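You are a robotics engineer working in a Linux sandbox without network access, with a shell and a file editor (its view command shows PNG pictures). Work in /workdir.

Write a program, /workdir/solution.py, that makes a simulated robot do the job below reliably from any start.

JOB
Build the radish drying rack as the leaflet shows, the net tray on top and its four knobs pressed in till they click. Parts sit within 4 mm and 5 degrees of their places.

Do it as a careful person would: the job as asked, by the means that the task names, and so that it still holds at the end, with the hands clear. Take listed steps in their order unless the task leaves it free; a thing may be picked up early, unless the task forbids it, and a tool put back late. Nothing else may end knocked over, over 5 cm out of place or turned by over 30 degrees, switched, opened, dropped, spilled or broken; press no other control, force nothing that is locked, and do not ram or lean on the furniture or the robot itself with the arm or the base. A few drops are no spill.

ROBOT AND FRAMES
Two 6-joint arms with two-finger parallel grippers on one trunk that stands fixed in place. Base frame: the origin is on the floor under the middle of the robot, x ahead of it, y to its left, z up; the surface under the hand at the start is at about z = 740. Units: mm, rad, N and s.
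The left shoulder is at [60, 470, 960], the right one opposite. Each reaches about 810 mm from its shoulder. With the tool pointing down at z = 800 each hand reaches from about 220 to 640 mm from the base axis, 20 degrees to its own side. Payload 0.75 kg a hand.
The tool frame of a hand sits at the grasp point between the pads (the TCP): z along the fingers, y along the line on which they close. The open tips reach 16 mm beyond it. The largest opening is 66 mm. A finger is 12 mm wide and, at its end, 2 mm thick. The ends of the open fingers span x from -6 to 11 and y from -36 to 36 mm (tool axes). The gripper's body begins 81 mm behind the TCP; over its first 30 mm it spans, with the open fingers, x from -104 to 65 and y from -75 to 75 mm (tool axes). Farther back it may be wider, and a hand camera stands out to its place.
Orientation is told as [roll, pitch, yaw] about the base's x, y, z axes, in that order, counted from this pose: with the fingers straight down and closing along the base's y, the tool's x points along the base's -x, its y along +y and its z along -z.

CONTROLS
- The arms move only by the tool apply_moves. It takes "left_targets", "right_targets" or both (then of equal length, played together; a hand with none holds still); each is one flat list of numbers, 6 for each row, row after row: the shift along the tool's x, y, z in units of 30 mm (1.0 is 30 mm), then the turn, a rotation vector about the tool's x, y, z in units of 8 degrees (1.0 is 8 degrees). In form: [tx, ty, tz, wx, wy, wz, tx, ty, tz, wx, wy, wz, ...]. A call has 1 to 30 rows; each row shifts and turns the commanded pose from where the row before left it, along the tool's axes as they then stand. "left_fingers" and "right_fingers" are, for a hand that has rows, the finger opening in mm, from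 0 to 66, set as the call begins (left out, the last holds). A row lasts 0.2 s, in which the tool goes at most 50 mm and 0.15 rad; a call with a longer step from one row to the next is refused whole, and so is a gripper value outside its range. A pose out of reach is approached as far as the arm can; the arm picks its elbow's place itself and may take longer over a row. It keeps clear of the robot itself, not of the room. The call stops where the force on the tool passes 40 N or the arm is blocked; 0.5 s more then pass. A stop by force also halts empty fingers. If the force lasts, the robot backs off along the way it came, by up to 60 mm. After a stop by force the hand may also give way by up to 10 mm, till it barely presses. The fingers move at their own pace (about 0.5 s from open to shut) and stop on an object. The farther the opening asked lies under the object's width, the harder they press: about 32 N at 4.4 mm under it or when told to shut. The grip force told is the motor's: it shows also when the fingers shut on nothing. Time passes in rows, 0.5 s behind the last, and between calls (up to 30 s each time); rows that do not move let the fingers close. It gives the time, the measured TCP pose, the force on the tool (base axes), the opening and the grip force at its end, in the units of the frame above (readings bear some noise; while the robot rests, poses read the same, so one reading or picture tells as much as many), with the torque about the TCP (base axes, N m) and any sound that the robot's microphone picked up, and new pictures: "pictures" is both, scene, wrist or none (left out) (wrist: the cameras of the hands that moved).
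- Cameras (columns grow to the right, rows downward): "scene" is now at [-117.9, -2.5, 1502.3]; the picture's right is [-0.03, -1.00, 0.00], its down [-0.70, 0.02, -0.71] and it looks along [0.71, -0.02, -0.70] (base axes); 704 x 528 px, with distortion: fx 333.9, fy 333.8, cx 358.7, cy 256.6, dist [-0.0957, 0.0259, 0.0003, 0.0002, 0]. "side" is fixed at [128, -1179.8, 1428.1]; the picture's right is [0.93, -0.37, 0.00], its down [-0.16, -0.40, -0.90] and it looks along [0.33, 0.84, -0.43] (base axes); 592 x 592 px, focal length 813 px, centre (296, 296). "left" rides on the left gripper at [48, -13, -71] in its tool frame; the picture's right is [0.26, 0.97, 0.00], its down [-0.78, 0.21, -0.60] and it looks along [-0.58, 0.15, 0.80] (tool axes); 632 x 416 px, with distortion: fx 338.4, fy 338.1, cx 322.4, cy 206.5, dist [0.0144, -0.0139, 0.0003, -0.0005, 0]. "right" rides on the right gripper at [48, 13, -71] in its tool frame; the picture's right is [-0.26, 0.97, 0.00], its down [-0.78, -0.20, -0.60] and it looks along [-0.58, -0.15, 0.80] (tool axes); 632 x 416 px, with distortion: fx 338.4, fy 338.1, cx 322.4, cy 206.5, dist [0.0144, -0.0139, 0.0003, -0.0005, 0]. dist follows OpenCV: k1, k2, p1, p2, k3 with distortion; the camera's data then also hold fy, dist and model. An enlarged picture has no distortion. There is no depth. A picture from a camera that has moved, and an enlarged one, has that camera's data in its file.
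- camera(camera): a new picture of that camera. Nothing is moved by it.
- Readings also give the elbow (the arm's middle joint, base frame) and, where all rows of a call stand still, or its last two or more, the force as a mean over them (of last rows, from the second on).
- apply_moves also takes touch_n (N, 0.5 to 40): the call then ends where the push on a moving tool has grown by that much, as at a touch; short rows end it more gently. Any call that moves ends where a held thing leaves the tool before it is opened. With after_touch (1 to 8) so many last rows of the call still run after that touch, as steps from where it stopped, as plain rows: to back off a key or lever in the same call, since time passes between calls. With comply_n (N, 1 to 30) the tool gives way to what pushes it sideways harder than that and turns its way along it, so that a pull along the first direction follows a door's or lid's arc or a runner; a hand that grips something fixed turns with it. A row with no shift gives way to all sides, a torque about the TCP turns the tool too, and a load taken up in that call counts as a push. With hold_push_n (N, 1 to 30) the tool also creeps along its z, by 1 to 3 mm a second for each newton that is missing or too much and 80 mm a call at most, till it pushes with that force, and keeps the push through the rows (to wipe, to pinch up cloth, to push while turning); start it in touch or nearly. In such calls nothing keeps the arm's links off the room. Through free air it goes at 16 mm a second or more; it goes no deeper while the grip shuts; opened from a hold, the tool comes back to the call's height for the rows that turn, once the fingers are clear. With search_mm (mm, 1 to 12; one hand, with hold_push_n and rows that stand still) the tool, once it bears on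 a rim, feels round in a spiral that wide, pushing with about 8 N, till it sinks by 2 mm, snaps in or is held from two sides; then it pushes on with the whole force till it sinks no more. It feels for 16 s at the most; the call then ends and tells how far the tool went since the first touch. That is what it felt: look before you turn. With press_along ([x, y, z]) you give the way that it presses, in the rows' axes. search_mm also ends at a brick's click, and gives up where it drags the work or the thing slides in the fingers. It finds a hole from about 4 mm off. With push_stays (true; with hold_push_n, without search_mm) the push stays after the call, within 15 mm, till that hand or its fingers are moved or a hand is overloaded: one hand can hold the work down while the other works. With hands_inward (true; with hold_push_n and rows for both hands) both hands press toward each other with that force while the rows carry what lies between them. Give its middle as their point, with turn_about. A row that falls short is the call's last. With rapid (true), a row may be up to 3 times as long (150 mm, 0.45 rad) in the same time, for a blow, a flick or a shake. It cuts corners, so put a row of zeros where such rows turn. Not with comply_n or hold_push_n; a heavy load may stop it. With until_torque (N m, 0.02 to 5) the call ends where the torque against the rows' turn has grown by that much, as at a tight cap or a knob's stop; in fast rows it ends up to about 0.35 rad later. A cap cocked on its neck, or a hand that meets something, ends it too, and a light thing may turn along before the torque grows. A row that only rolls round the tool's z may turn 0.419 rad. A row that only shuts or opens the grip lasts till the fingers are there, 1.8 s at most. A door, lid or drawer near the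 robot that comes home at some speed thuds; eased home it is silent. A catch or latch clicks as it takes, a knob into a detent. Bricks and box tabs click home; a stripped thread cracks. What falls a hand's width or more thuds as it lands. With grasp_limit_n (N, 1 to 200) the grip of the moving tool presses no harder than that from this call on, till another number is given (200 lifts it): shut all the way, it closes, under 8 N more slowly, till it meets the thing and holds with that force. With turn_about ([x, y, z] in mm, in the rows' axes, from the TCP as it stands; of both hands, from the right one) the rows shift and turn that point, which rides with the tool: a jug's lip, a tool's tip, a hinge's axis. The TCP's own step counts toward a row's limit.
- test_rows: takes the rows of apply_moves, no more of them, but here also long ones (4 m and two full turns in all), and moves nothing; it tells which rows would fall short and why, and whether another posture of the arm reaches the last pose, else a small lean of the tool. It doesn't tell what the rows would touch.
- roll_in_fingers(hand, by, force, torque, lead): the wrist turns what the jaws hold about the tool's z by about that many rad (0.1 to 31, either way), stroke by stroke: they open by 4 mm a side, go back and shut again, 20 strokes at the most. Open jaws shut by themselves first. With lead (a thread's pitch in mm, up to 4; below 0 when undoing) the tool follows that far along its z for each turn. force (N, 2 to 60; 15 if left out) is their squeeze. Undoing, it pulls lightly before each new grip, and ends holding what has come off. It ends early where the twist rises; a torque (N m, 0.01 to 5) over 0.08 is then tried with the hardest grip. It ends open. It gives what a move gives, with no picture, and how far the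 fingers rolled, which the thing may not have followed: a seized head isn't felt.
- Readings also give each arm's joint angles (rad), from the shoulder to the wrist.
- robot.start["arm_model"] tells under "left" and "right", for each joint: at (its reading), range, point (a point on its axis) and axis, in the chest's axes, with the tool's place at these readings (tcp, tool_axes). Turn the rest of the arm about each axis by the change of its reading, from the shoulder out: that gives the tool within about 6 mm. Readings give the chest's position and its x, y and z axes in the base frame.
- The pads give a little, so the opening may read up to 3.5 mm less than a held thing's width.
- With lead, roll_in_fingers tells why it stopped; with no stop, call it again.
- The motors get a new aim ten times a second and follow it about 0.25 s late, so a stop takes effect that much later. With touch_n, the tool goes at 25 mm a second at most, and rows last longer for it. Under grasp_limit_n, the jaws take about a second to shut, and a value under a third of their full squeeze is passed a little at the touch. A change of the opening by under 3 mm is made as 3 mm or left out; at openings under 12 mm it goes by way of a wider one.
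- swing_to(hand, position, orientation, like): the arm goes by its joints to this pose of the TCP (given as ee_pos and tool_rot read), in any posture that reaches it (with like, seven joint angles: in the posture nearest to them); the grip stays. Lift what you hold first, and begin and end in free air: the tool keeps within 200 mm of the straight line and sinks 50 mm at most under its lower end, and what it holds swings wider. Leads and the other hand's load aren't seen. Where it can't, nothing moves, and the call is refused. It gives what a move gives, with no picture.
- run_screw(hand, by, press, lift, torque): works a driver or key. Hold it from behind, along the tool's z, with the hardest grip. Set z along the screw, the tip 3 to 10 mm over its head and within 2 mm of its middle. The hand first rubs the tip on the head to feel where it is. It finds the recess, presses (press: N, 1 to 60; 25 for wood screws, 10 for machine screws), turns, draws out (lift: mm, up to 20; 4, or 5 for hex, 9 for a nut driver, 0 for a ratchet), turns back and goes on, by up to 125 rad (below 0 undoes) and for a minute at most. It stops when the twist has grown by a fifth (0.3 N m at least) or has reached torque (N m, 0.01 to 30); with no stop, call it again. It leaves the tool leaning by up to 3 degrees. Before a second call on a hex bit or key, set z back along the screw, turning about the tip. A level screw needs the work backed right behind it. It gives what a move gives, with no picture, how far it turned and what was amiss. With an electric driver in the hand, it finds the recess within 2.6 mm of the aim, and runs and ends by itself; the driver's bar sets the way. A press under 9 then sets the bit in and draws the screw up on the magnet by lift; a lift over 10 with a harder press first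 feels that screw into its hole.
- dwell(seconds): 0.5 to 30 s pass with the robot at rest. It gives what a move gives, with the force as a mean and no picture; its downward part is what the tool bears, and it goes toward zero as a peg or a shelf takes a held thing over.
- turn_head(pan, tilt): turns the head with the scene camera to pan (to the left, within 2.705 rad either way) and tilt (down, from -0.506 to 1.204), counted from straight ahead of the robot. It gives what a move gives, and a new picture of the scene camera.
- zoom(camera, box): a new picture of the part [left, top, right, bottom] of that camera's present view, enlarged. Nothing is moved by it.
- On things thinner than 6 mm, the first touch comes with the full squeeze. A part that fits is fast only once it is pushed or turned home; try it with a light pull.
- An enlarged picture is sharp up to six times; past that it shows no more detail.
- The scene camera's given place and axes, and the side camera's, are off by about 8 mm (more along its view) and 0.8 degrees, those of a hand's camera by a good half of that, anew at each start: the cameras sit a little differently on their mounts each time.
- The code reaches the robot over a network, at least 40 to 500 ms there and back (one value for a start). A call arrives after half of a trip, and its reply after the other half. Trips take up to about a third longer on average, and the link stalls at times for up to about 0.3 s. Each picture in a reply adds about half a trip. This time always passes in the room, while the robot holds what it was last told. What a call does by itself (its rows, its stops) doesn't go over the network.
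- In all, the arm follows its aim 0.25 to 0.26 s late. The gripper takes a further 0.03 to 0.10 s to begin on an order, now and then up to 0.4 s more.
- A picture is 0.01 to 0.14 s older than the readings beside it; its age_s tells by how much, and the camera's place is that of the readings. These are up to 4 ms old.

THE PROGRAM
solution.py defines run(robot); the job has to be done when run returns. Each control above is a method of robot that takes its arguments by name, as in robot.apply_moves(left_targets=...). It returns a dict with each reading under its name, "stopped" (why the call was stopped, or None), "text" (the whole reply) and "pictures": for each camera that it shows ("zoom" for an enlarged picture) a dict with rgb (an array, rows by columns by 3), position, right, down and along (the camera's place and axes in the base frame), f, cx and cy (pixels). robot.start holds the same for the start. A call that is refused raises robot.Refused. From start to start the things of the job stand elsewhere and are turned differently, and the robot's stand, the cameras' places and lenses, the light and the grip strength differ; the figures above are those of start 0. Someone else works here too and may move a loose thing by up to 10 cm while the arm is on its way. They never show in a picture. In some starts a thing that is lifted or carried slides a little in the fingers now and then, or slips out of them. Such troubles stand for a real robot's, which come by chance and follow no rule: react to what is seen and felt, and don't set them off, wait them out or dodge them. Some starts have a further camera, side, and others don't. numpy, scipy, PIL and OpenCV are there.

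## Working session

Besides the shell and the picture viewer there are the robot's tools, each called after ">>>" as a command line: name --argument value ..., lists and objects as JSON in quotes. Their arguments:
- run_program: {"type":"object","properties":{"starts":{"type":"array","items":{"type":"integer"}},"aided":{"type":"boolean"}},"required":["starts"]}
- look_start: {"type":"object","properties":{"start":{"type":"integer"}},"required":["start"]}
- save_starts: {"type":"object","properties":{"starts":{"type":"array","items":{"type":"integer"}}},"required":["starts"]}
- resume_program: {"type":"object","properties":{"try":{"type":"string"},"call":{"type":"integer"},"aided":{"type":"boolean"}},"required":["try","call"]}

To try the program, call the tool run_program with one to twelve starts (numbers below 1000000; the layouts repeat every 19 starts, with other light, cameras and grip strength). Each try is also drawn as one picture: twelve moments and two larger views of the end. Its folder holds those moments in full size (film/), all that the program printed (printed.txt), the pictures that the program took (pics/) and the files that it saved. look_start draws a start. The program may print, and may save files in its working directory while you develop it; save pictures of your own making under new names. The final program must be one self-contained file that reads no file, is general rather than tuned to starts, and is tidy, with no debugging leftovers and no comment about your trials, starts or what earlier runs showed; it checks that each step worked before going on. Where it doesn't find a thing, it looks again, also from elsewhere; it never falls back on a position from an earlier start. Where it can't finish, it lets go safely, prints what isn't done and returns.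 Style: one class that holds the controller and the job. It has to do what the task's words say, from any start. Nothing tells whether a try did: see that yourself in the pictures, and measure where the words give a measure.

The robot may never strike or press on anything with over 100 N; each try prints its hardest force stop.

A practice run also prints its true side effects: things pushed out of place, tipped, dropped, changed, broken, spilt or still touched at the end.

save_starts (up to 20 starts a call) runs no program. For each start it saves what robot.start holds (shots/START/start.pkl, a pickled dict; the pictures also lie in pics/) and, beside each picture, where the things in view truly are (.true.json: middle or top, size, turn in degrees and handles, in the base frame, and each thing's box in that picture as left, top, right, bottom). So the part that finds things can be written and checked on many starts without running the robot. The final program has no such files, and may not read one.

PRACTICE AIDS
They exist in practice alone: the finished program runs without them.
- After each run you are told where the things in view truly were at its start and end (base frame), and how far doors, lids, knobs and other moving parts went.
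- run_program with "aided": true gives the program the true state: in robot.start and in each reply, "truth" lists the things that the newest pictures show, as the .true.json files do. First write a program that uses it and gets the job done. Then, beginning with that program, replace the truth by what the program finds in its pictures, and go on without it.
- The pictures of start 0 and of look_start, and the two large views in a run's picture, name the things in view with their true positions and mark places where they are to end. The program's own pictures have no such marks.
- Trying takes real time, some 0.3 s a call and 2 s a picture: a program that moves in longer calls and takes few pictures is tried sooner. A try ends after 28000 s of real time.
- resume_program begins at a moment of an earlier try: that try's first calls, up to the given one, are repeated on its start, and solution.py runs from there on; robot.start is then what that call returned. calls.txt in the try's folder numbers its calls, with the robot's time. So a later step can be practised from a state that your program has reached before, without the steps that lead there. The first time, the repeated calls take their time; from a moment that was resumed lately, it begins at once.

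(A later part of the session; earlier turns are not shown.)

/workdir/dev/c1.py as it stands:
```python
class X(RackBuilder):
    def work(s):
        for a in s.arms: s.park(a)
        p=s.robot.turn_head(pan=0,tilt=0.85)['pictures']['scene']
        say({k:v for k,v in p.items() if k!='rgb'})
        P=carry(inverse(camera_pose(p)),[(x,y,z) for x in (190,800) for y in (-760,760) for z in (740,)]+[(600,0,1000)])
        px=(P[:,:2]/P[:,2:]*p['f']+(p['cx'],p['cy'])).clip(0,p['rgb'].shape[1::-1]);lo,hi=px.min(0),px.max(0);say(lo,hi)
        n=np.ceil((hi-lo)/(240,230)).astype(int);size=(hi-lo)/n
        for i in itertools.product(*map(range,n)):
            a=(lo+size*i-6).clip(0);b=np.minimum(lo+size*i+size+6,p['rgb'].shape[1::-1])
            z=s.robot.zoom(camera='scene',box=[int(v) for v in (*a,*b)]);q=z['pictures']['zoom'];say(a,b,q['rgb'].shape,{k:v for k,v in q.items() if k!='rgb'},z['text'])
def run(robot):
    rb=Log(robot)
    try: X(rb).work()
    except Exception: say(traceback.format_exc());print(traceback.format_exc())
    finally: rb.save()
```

```bash
cd /workdir && cat src/d_parts.py src/g_plans.py
```

```text
# ---------------------------------------------------------------- the kit

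TRAY_HEIGHT, POST_BODY, PEG = 32.0, 58.0, 12.0
TIER = TRAY_HEIGHT + POST_BODY
WALL_TOP, FLOOR_TOP = 27.1, 7.7
POST_RADIUS, KNOB_RADIUS, KNOB_HEAD = 9.47, 11.65, 19.15
CORNERS = [np.array([x, y, TRAY_HEIGHT]) for x in (-110, 110) for y in (-68, 68)]
HOLES = [np.array([x, 0, 16.0]) for x in range(-120, 121, 48)]
FLOORS = {"drip tray": METAL, "slatted tray": BAMBOO, "net tray": NET}
TRAYS = list(FLOORS)
COUNTS = {"post": 8, "knob": 4, "board": 2} | dict.fromkeys(TRAYS, 1)
WIDTHS = {"post": 2 * POST_RADIUS, "knob": 2 * KNOB_RADIUS} | dict.fromkeys(TRAYS, 8.0)
WEIGHTS = {"post": 0.15, "knob": 0.1} | dict.fromkeys(TRAYS, 2.0)  # N; the table bears the rest of the drip tray
LOWER_PEG = [(0, -11.8, BAMBOO), (4.7, -11.8, BAMBOO), (5.9, -10.6, BAMBOO)]


def tray_shape(floor):
    bush = [(0, 0, BROWN), (13.42, 0, BROWN), (13.42, 31.8, BROWN), (7.7, 31.8, BROWN),
            (6.15, 30.5, HOLE), (6.15, 18.8, HOLE), (0, 18.8, HOLE)]
    walls = [block((-101, 101), (y - 4, y + 4), (4.1, WALL_TOP), BAMBOO) for y in (-68, 68)]
    walls += [block((x - 4, x + 4), (-59, 59), (4.1, WALL_TOP), BAMBOO) for x in (-110, 110)]
    bands = [band for x, y, _ in CORNERS for band in lathe(bush, x, y)]
    if floor != BAMBOO:
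        return shape(bands, walls + [block((-106, 106), (-64, 64), (4, FLOOR_TOP), floor)])
    slats = [block((x - 5.9, x + 5.9), (-64, 64), (4.85, FLOOR_TOP), floor) for x in 17.63 * np.arange(-5, 6)]
    return shape(bands, walls, fine=slats)


def post_shape():
    half = LOWER_PEG + [(5.9, 0, BAMBOO), (POST_RADIUS, 0, BAMBOO)]
    return shape(lathe(half + [(r, POST_BODY - z, m) for r, z, m in half[::-1]]))


def knob_shape():
    head = [(5.9, 0), (10.9, 0), (KNOB_RADIUS, 3.6), (KNOB_RADIUS, 14.15), (9.05, KNOB_HEAD), (0, KNOB_HEAD)]
    return shape(lathe(LOWER_PEG + [(r, z, RED) for r, z in head]))


def board_shape():
    holes = [band for x, _, z in HOLES for band in lathe([(6.43, z + 0.05, HOLE), (0, z + 0.05, HOLE)], x)]
    return shape(holes, [block((-142, 142), (-20, 20), (0, 16), BOARD)])


def skin(form, pitch=7.0):
    """Points spread over a shape's edges and round faces."""
    points = [np.linspace(a, b, int(np.linalg.norm(b - a) / pitch) + 2) for a, b in [*form.lines, *form.details]]
    for x, y, r0, z0, r1, z1, _ in form.bands:
        for r, z in np.linspace((r0, z0), (r1, z1), int(abs(z1 - z0) / pitch) + 2):
            phi = np.linspace(0, 2 * np.pi, int(r) + 2)
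            points.append(np.c_[x + r * np.cos(phi), y + r * np.sin(phi), np.full(len(phi), z)])
    points = np.concatenate(points)
    points = points[np.argsort(-points[:, 2], kind="stable")]
    return points[np.unique(np.round(points / 5), axis=0, return_index=True)[1]]


SHAPES = {kind: tray_shape(floor) for kind, floor in FLOORS.items()}
SHAPES.update({"post": post_shape(), "knob": knob_shape(), "board": board_shape()})
SKINS = {kind: skin(form) for kind, form in SHAPES.items()}
BOXES = {kind: block(*zip(form.low, form.high), DARK) for kind, form in SHAPES.items()}


def part(kind, T, parent=None):
    """A part; trays and boards have their origin underneath, posts and knobs above the lower peg."""
    return frame(T, parent, SHAPES[kind], kind=kind)


def of_kind(things, *kinds):
    return [thing for thing in things if thing.kind in kinds]


def skins(things):
    return np.concatenate([np.zeros((0, 3))] + [carry(world(thing), SKINS[thing.kind]) for thing in things])


def foot(thing):
    """The point of a part that meets its seat first."""
    return np.zeros(3) if thing.kind in TRAYS else -PEG * UP


def fastener(tray):
    """The kind of part that goes into a tray's corners."""
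    return "knob" if tray.kind == TRAYS[-1] else "post"


def rack(T, tiers):
    """The parts of a rack that stands at T and is built up to so many trays, the top one last."""
    things = [part(TRAYS[0], T)]
    for kind in TRAYS[1:tiers]:
        below = things[-1]
        things += [part("post", pose(corner), below) for corner in CORNERS] + [part(kind, pose(TIER * UP), below)]
    return things


def laid(place, heading):
    """The pose of a post or knob that lies with its top toward heading."""
    return pose(place, about_z(heading) @ about_y(np.pi / 2))


def resting_poses(kind, spot):
    """Poses in which a part lies at a spot on the table."""
    if kind in TRAYS:
        return [pose(spot, about_z(turn)) for turn in np.radians((90, 45, 135, 0))]
    return [laid(spot + WIDTHS[kind] / 2 * UP, heading) for heading in np.radians((180, 90, -90, 0))]


def set_down(kind, T):
    """The pose T, raised or lowered till the part touches the table."""
    return shifted(T, (TABLE_Z - carry(T, SKINS[kind])[:, 2].min()) * UP)


def top_tray(things, base):
    return max(of_kind(family(things, base), *TRAYS), key=lambda tray: TRAYS.index(tray.kind))


def standing_in(things, tray, corner):
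    """The post or knob in a tray's corner, or None."""
    return next((t for t in things if t.parent is tray and np.linalg.norm(t.T[:3, 3] - corner) < 10), None)


def in_socket(T, socket):
    """The pose of a post whose top is as at T, and whose lower peg is in a socket."""
    top = carry(T, POST_BODY * UP)
    turn = rotation(np.cross(T[:3, 2], unit(top - carry(socket, -PEG / 2 * UP))))
    return pose(top, turn) @ shifted(T, -top)


def is_lying(thing):
    return abs(world(thing)[2, 2]) < 0.7


def leeway(thing, shift, turn):
    """The spread of a thing that may have shifted and turned on what it rests on."""
    return spread((0, shift, shift), (4 * turn, 0, 0)) if is_lying(thing) else spread((shift, shift, 0), (0, 0, turn))


# ---------------------------------------------------------------- grips and plans

BACK_OFF, HOVER = 45.0, 24.0
SPINS = [pose(turn=about_z(angle)) for angle in np.radians(np.arange(0, 360, 15))]
TCP, FINGERTIP = np.zeros(3), np.array([6, 0, 16.2])
FAIR_COST = 5.0
DICE = np.random.default_rng(0)


def alike(kind, T):
    """The poses in which a part looks as it does at T."""
    return [T @ spin for spin in (SPINS[::12] if kind in TRAYS else SPINS)]


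def pinch(place, heading, tilt, room):
    """The hand that pinches at place and reaches no farther than room below it; tilt in degrees."""
    R = leaning(heading, tilt)
    corner = max(-R[2, 0] * (x - 1.5) for x in (-5, 9))
    return pose(place, R) @ pose((-1.5, 0, -max(2.0, 16.2 + (room - corner) / R[2, 2])))


def opening_for(load):
    """How wide the fingers open round a load that has its pose in the hand."""
    if load.kind in TRAYS:
        return 28.0
    return min(66.0, 2 * np.abs(carry(load.T, SKINS[load.kind])[:, 1]).max() + (19 if load.kind == "post" else 13))


def grasps(thing, makeshift):
    """Ways to take a thing where it is: for each, its cost and the hand poses that give the same hold.

    Makeshift ways pinch a knob askew; they serve only to lay it elsewhere.
    """
    T, kind = world(thing), thing.kind
    if kind in TRAYS:
        walls = [((x, 68 * s, WALL_TOP), 0, (x / 40) ** 2) for s in (-1, 1) for x in (0, -30, 30, -60, 60)]
        walls += [((110 * s, y, WALL_TOP), np.pi / 2, 0.6 + (y / 40) ** 2) for s in (-1, 1) for y in (0, -30, 30)]
        return [(cost + abs(tilt) / 40, [T @ pinch(place, heading + flip, tilt, WALL_TOP - FLOOR_TOP - 3)])
                for place, heading, cost in walls for flip in (0, np.pi) for tilt in (0, 12, -12, 24, -24, 36, -33, 44)]
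    if is_lying(thing):
        ways = [(0, 9.5 if kind == "knob" else 36, tilt) for tilt in (-38, -33, -25, -12, 0, 12, 25, 33, 39, 45, 50, 54)]
        if kind == "knob" and makeshift:
            ways += [(skew, 9.5 if abs(skew) < 60 else 3.7, tilt)
                     for skew in range(-75, 91, 15) if skew for tilt in (0, 25, 39, 45, 50)]
        return [(FAIR_COST * (skew != 0),
                 [pinch(carry(T, middle * UP), bearing(T[:, 2]) + np.radians(skew) + flip, tilt, WIDTHS[kind] / 2 - 2.2)])
                for skew, middle, tilt in ways for flip in (0, np.pi)]
    height = 9.5 if kind == "knob" else 42
    T = T if T[2, 2] > 0 else T @ pose(KNOB_HEAD * UP, TOOL_DOWN)
    return [(abs(tilt - 20) / 40, [T @ spin @ pinch(height * UP, 0, tilt, height - 2.2) for spin in SPINS])
            for tilt in (0, 10, 18, 26, 34, 42, 50, -20, -35)]


def posture_cost(q):
    room = np.minimum(q - JOINT_LOW, JOINT_HIGH - q)
    return (0.06 / (room + 0.04)).sum() + 0.3 * abs(q[3]) + 0.05 * abs(q[5])


def best_station(arm, poses, points, load, whim=0.0):
    """Of the hand poses for taking or leaving a load, the cheapest that can be come to and left: (cost, pose).

    With some whim it is not always the same one.
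    """
    reachable, opening = [], opening_for(load) if load else 0
    for T in poses:
        if T[2, 2] > 0.25 or np.linalg.norm(T[:3, 3] - arm.shoulder) > 800:
            continue
        joints = []
        for P in (T, shifted(T, HOVER * UP), T @ pose(-BACK_OFF * UP)):
            joints.append(joints_for(arm, P, 0.035))
            if joints[-1] is None:
                break
        else:
            strain = max(0.0, (shoulder_load(joints[0], load) - EASY_LOAD) / 700) ** 2
            glare = 4 * max(0.0, (T @ arm.camera.T)[2, 2] + 0.25)  # a camera that looks upward sees little
            reachable.append((max(map(posture_cost, joints)) + strain + glare + whim * DICE.random(), T, joints))
    best = (np.inf, None)
    for cost, T, (at, above, behind) in sorted(reachable, key=lambda r: r[0]):
        if cost >= best[0]:
            break
        gap = clearance(arm, at, points, opening, low=True)
        if gap > 3:
            gap = min(gap, clearance(arm, behind, points, opening), clearance(arm, above, points, opening) + 3)
        if gap > 3:
            best = min(best, (cost + max(0.0, 12 / gap - 0.6), T), key=lambda b: b[0])
    return best


def best_leaving(arm, kind, hold, goal, points, whim=0.0):
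    """The cheapest hand pose for leaving a part at goal, given its pose in the hand: (cost, pose)."""
    return best_station(arm, [T @ inverse(hold) for T in alike(kind, goal)], points, part(kind, hold), whim)


def takings(arms, thing, points, makeshift=False):
    """The ways to take a thing that are open among these points, each with cost, arm and hold; the cheapest first."""
    holders = [arm for arm in arms if arm.held is thing]
    ways = [SimpleNamespace(cost=0.0, thing=thing, arm=arm, hold=thing.T) for arm in holders]
    for (cost, poses), arm in itertools.product([] if holders else grasps(thing, makeshift), arms):
        more, T = best_station(arm, poses, points, part(thing.kind, inverse(poses[0]) @ world(thing)))
        if T is not None:
            ways.append(SimpleNamespace(cost=cost + more, thing=thing, arm=arm, hold=inverse(T) @ world(thing)))
    return sorted(ways, key=lambda way: way.cost)


def best_move(ways, goal, points, whim=0.0):
    """Of the ways to take a thing, the cheapest for leaving it at goal; with some whim, not always the same one."""
    best = SimpleNamespace(cost=np.inf)
    for way in ways:
        cost = way.cost + whim * DICE.random()
        if cost < best.cost:
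            cost += best_leaving(way.arm, way.thing.kind, way.hold, goal, points)[0]
        if cost < best.cost:
            best = SimpleNamespace(**vars(way) | {"cost": cost})
    return best


def gap_around(T, points):
    """How far the points stay, seen from above, from a tray at T."""
    beyond = np.abs(carry(inverse(T), points)[:, :2]) - SHAPES[TRAYS[0]].high[:2]
    return np.linalg.norm(beyond.clip(0), axis=1).min(initial=1000)


def sweep(start, goal, step):
    """The poses of a tray that slides from start to goal by the shorter turn, step mm apart at its corners."""
    turn = wrap(2 * (bearing(goal[:, 0]) - bearing(start[:, 0]))) / 2
    shift = goal[:3, 3] - start[:3, 3]
    count = int((np.linalg.norm(shift) + 130 * abs(turn)) / step) + 2
    return [pose(start[:3, 3] + share * shift, about_z(share * turn) @ start[:3, :3]) for share in np.linspace(0, 1, count)]


def in_the_way(poses, points, gap):
    """Whether a tray that goes through these poses comes nearer to the points than gap, and than it starts."""
    gaps = [gap_around(T, points) for T in poses]
    return min(gaps) < min(gap, gaps[0] - 0.5) or gaps[-1] < gap


def best_slide(ways, goal, points):
    """Of the ways to take a tray, the cheapest for sliding it to goal."""
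    best = SimpleNamespace(cost=np.inf)
    for way in ways:
        cost = way.cost
        for T in sweep(world(way.thing), goal, 50)[:0:-1]:
            if cost < best.cost:
                more = best_station(way.arm, [T @ inverse(way.hold)], points, part(way.thing.kind, way.hold))[0]
                cost = max(cost, way.cost + more)
        if cost < best.cost:
            best = SimpleNamespace(**vars(way) | {"cost": cost})
    return best


def site_cost(arms, T, points):
    """How awkward it is to build the rack at T among these points."""
    corners, gap = carry(T, CORNERS), gap_around(T, points)
    reach = np.min([np.linalg.norm((corners - arm.shoulder)[:, :2], axis=1) for arm in arms], axis=0).max()
    if gap < 8 or reach > 690:
        return np.inf
    return max(0, reach - 590) / 25 + max(0, 390 - corners[:, 0].min()) / 30 + max(0, 70 / gap - 1.5)


def building_costs(arms, T, ways, points):
    """The costs of bringing each tray, given the ways to take it, and each knob to a rack at T."""
    built = rack(T, len(TRAYS))
    for kind in TRAYS[::-1]:
        level = built.index(of_kind(built, kind)[0])
        if kind in ways:
            bring = best_move if level else best_slide
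            yield bring(ways[kind], world(built[level]), np.r_[points, skins(built[:level])]).cost
    hold = inverse(pinch(9.5 * UP, 0, 65, 9))
    for corner in CORNERS:
        goal = world(built[-1]) @ pose(corner)
        yield min(best_leaving(arm, "knob", hold, goal, np.r_[points, skins(built)])[0] for arm in arms)


def same_stand(A, B):
    """Whether trays at these poses stand alike."""
    return np.abs(np.sort(carry(A, CORNERS), 0) - np.sort(carry(B, CORNERS), 0)).max() < 15


def ordered_corners(tray):
    """A tray's corners, the two on the left first and of each two the far one first."""
    corners = sorted(CORNERS, key=lambda corner: -carry(world(tray), corner)[1])
    return [corner for two in (corners[:2], corners[2:]) for corner in sorted(two, key=lambda c: -carry(world(tray), c)[0])]
```

```bash
cd /workdir && cat dev/rawlib.py dev/e3.py dev/w.py dev/dbg.py my/c1.py
```

```text
import numpy as np,cv2
from scipy.spatial.transform import Rotation
class Raw:
    def __init__(s,robot,h): s.robot=robot;s.h=h;s.r=robot.start;s.show('start')
    def show(s,tag):
        r,h=s.r,s.h;print(tag,r[h+'_ee_pos'],np.degrees(r[h+'_tool_rot']).round(1),'F',r[h+'_ft_force'],'w',r[h+'_gripper_width'],r[h+'_gripper_force'],r.get('heard') or '')
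    def R(s): return Rotation.from_euler('xyz',s.r[s.h+'_tool_rot']).as_matrix()@np.diag([-1,1,-1])
    def go(s,d=(0,0,0),n=1,w=None,tag='',**k):
        row=list(s.R().T@np.array(d,float)/30/n)+[0,0,0]
        if w is not None: k[s.h+'_fingers']=w
        s.r=s.robot.apply_moves(**{s.h+'_targets':row*n},**k);s.show(tag or f'{d} {w}')
SEED,NTR=1,50
rng=np.random.default_rng(SEED)
class Done(BaseException): pass
class E(X):
    trials=0
    def clear_site(s): return False
    def loose(s,kind): return [t for t in super().loose(kind) if t.parent is not None]
    def true_post(s,arm,seat,T,fresh=True):
        if fresh: s.hand_view(arm)
        p=carry(world(seat)@T,29*UP)
        c=[t for t in s.robot.truth if 'post' in t['name'] and np.linalg.norm(np.array(t['centre'])[:2]-p[:2])<30 and abs(t['centre'][2]-801)<14]
        return c[0] if c else None
    def leave(s,arm,seat,goal):
        thing=arm.held
        if thing.kind!='post' or seat is None: return super().leave(arm,seat,goal)
        arm.slack=np.eye(4);hold=thing.T
        T=best_leaving(arm,thing.kind,hold,world(frame(goal,seat)),s.points(thing))[1]
        goal=inverse(world(seat))@T@hold;s.travel(arm,shifted(T,HOVER*UP))
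        while True:
            th=rng.choice([1.2,2,2.8]);ang=rng.random()*6.28;h=rng.choice([0,2.5,2.5,5,5]);DROPS['post']=h
            g=goal@pose(-6*UP)@pose(turn=rotation(np.radians(th)*np.array([np.cos(ang),np.sin(ang),0])))@pose(6*UP)
            s.look(arm,seat)
            if not s.lower(arm,seat,g,30): say('TRIAL no entry',th,h);continue
            est=angle_between(world(thing)[:3,2],UP);hz=place_of(thing)[2]-772
            a=s.true_post(arm,seat,goal,False);F=arm.force;P=arm.hand.T;n=len(s.robot.log)
            arm.held=None;thing.parent,thing.T=seat,goal
            s.send(arm,[arm.aim]*2,opening=37);dF=F-arm.force
            s.send(arm,[arm.aim]*3)
            b=s.true_post(arm,seat,goal);s.trials+=1
            heard=any('thud' in str(x[2].get('heard')) for x in s.robot.log[n:])
            ok=b is not None and b['centre'][2]==801 and b['tilt']<4
            say('TRIAL',n,f'cmd {th} h {h} est {est:.1f} hz {hz:.1f} tilt',a and a['tilt'],'z',a and a['centre'][2],'dF',_r(dF),'->',b and (b['tilt'],b['centre'][2],b['yaw']-(a or b)['yaw']),'THUD' if heard else '','' if ok else 'POP')
            if s.trials>=NTR: raise Done
            if not ok:
                s.slide(arm,TCP,carry(arm.hand.T,-BACK_OFF*UP),10);raise RuntimeError('pop')
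            s.look(arm,seat)
            H=world(seat)@goal@inverse(hold);s.slide(arm,TCP,H[:3,3]+5*UP,7);s.square_up(arm,shifted(H,5*UP),0.7);s.settle(arm,TCP,H[:3,3],1.0,3);s.set_fingers(arm,0)
            arm.held=thing;attach(thing,arm.hand);s.lift(arm,carry(thing.T,foot(thing)),HOVER)
def run(robot):
    st=pickle.load(open('/workdir/runs/037_start45/state_107.pkl','rb'))
    rb=Log(robot);x=E(rb);x.__dict__.update(st);x.robot=rb;x.read(robot.start)
    try: x.work()
    except Done: pass
    except Exception: say(traceback.format_exc());print(traceback.format_exc())
_fit=fit;LAST={}
def fit(views,things,free,wanted=None,search=True):
    g,l=_fit(views,things,free,wanted,search);LAST.update(views=views,groups=g,left=l);return g,l
def _n(s): return f'[{len(s.robot.log)-1} {s.robot.t:.0f}s]'
def _pic(s,tag):
    for k,v in enumerate(LAST.get('views',[])):
        cv2.imwrite(f'fit_{len(s.robot.log)-1:04d}_{tag.replace(" ","_")}{k or ""}.jpg',draw(v,LAST['groups'],1.5 if v.size[0]<800 else 1)[...,::-1],[1,80])
def _r(v): return ' '.join(f'{x:.1f}' for x in v)
class X(RackBuilder):
    def advance(s):
        try: return super().advance()
        except (RuntimeError,s.robot.Refused) as e:
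            tb=traceback.extract_tb(e.__traceback__)
            say(_n(s),'!!!',e,'<','<'.join(f.name for f in tb[::-1][:7]));s.errs=getattr(s,'errs',[])+[f'{len(s.robot.log)-1}:{e}'];raise
    def read(s,r):
        super().read(r)
        if r.get('heard') and hasattr(s.robot,'log'): say(_n(s),'HEARD',r['heard'])
    def survey(s):
        try: super().survey()
        finally:
            say(_n(s),'survey',str({k:s.missing(k) for k in COUNTS if s.missing(k)}),'; '.join(f'{t.kind} {place_of(t)[0]:.0f},{place_of(t)[1]:.0f},{place_of(t)[2]-740:.0f}' for t in s.things if t.parent is None),'built',len(family(s.things,of_kind(s.things,TRAYS[0])[0])) if s.things else 0)
    def calibrate_arm(s,arm,tray):
        super().calibrate_arm(arm,tray)
        res=[deg(untwist(inverse(modelled_pose(arm,q,arm.errors))@T)) for q,T,_ in arm.sightings]
        say(_n(s),'calibrated',arm.name,len(res),'res',_r(np.abs(res).max(0)) if res else '','err',_r(np.degrees(arm.errors[:6])),'|',_r(deg(arm.errors[6:12])))
    def check_hold(s,arm,view):
        t=arm.held;h=t.T
        try: super().check_hold(arm,view)
        finally: s._h=f' hold {_r(deg(untwist(t.T@inverse(h))))} a={agreement(LAST["groups"])[0]:.2f}/{agreement(LAST["groups"])[1]}'
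    def look(s,arm,target,play=1.0):
        H=arm.hand.T;W=world(target) if target else None;s._h=''
        try: super().look(arm,target,play)
        finally:
            g=LAST['groups'];rel=''
            if target:
                d=carry(inverse(arm.hand.T),place_of(target))-carry(inverse(H),W[:3,3])
                rel=f'{target.kind} rel {_r(arm.hand.T[:3,:3]@d)} moved {_r(place_of(target)-W[:3,3])} a={agreement(g,[target])[0]:.2f}/{agreement(g,[target])[1]} all={agreement(g)[0]:.2f}/{agreement(g)[1]}'
            say(_n(s),'  look',arm.name[0],rel,s._h);_pic(s,target.kind if target else 'hold')
    def move(s,plan,seat,goal):
        if plan.cost<np.inf: say(_n(s),'MOVE',plan.thing.kind,_r(place_of(plan.thing)),'->',_r(world(frame(goal,seat))[:3,3]),plan.arm.name,f'cost {plan.cost:.1f} tilt-in-hand {angle_between(plan.hold[:3,2],-UP):.0f}')
        super().move(plan,seat,goal)
    def set_base(s,b):
        say(_n(s),'BASE',_r(place_of(b)),f'{np.degrees(bearing(b.T[:,0])):.0f}')
        try: super().set_base(b)
        finally: say(_n(s),'  site',_r(s.site[:3,3]),f'{np.degrees(bearing(s.site[:,0])):.0f}','got',_r(place_of(b)),f'{np.degrees(bearing(world(b)[:,0])):.0f}')
    def put_back(s,arm):
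        say(_n(s),'PUT BACK',arm.held.kind);super().put_back(arm)
    def lift(s,arm,point,by):
        n=len(s.robot.log);p=carry(arm.hand.T,point);super().lift(arm,point,by)
        say(_n(s),f'    lift n={len(s.robot.log)-n}',_r(carry(arm.hand.T,point)-p),'F',_r(arm.force))
    def set_fingers(s,arm,o):
        super().set_fingers(arm,o)
        if not o: say(_n(s),'  grip',f'{arm.width:.1f}')
    def settle(s,arm,point,goal,*a):
        n=len(s.robot.log);r=super().settle(arm,point,goal,*a)
        say(_n(s),f'    settle z={goal[2]-740:.1f} n={len(s.robot.log)-n} off',_r(carry(arm.hand.T,point)-goal),'F',_r(arm.force));return r
    def square_up(s,arm,T,tol):
        n=len(s.robot.log);super().square_up(arm,T,tol)
        say(_n(s),f'    square n={len(s.robot.log)-n} off',_r(np.degrees(rotation_vector(T[:3,:3]@arm.hand.T[:3,:3].T))))
    def lower(s,arm,seat,goal,lean):
        r=super().lower(arm,seat,goal,lean);say(_n(s),'  lower',bool(r),_r(deg(untwist(inverse(world(frame(goal,seat)))@world(arm.held)))));return r
    def leave(s,arm,seat,goal):
        t=arm.held;super().leave(arm,seat,goal)
        if seat: say(_n(s),'  left','OK' if t.parent is seat else 'NOT SEATED',_r(carry(inverse(world(seat)),place_of(t))),f'tilt {angle_between(world(t)[:3,2],world(seat)[:3,2]):.1f}')
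    def press(s,k):
        say(_n(s),'PRESS',_r(place_of(k)),f'z0={k.T[2,3]:.1f}')
        try: super().press(k)
        finally: say(_n(s),'  pressed',f'F {max(r[a.name+"_ft_force"][2] for _,_,r in s.robot.log[-9:] if "t" in r and "left_ft_force" in r for a in s.arms):.1f}')
def run(robot):
    rb=Log(robot);x=X(rb);t0=time.process_time()
    try: x.work()
    except Exception: say(traceback.format_exc());print(traceback.format_exc())
    finally:
        print(f'{len(rb.log)} calls {rb.t:.0f}s cpu {time.process_time()-t0:.0f}',*getattr(x,'errs',[]),sep=' | ')
        for _,_,r in rb.log[1:]:
            for p in r.get('pictures',{}).values(): p['rgb']=cv2.imencode('.png',p['rgb'])[1]
        rb.save()
import pickle,time,traceback
np.set_printoptions(precision=1,suppress=True,linewidth=200)
def deg(x): return np.round(np.r_[x[:3],np.degrees(x[3:])],2)
class Log:
    def __init__(s,robot): s.robot=robot;s.log=[('start',{},robot.start)];s.start=robot.start;s.Refused=robot.Refused;s.truth=robot.start.get('truth');s.t=0
    def __getattr__(s,n):
        def f(**k):
            r=getattr(s.robot,n)(**k);s.log.append((n,k,r))
            if r.get('truth'): s.truth=r['truth']
            s.t=r.get('t',s.t)
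            return r
        return f
    def save(s): pickle.dump(s.log,open('log.pkl','wb'))
LOG=open('dbg.txt','w')
def say(*a,**k):
    print(*a,*[f'{n}={np.round(v,2) if not isinstance(v,str) else v}' for n,v in k.items()],file=LOG,flush=True)
def draw(view,groups,scale=1.5):
    im=cv2.resize(view.rgb.clip(0,255).astype(np.uint8),None,fx=scale,fy=scale,interpolation=cv2.INTER_CUBIC)
    for g in groups:
        if g.view is not view: continue
        ok=(g.weight>0)&(np.abs(edge_gaps(g))<1.3) if hasattr(g,'weight') else np.ones(len(g.points),bool)
        for p,o in zip(edge_pixels(g),ok):
            cv2.circle(im,tuple(int(x) for x in np.round(((p+.5)*scale-.5)*16)),14,(0,255,0) if o else (255,0,255),-1,cv2.LINE_AA,4)
    return im
def _note(self,tag,view=None,groups=(),**k):
    n=len(self.robot.log)-1
    say(f'[{n} {self.robot.t:.0f}s] {tag}',**k)
    if view is not None: cv2.imwrite(f'fit_{n:03d}_{tag.replace(" ","_")}.jpg',draw(view,groups)[...,::-1])
RackBuilder.note=_note
import sys,pickle,glob,numpy as np
np.set_printoptions(precision=2,suppress=True,linewidth=200)
D=glob.glob(f'/workdir/runs/{sys.argv[1]}*')[0];log=pickle.load(open(D+'/log.pkl','rb'))
for n in range(int(sys.argv[2]),int(sys.argv[3])+1):
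    name,k,r=log[n];h='left' if 'left_targets' in k else 'right'
    if name!='apply_moves': print(n,name);continue
    t=np.array(k[h+'_targets']).reshape(-1,6)
    print(n,h[0],len(t),'d',(t[:,:3].sum(0)*30),'f',k.get(h+'_fingers'),'| t',r['t'],'pos',r[h+'_ee_pos'],np.degrees(r[h+'_tool_rot']).round(1),'F',r[h+'_ft_force'],'T',r[h+'_torque'],'w',r[h+'_gripper_width'],r.get('heard') or '',r['stopped'] or '')
```

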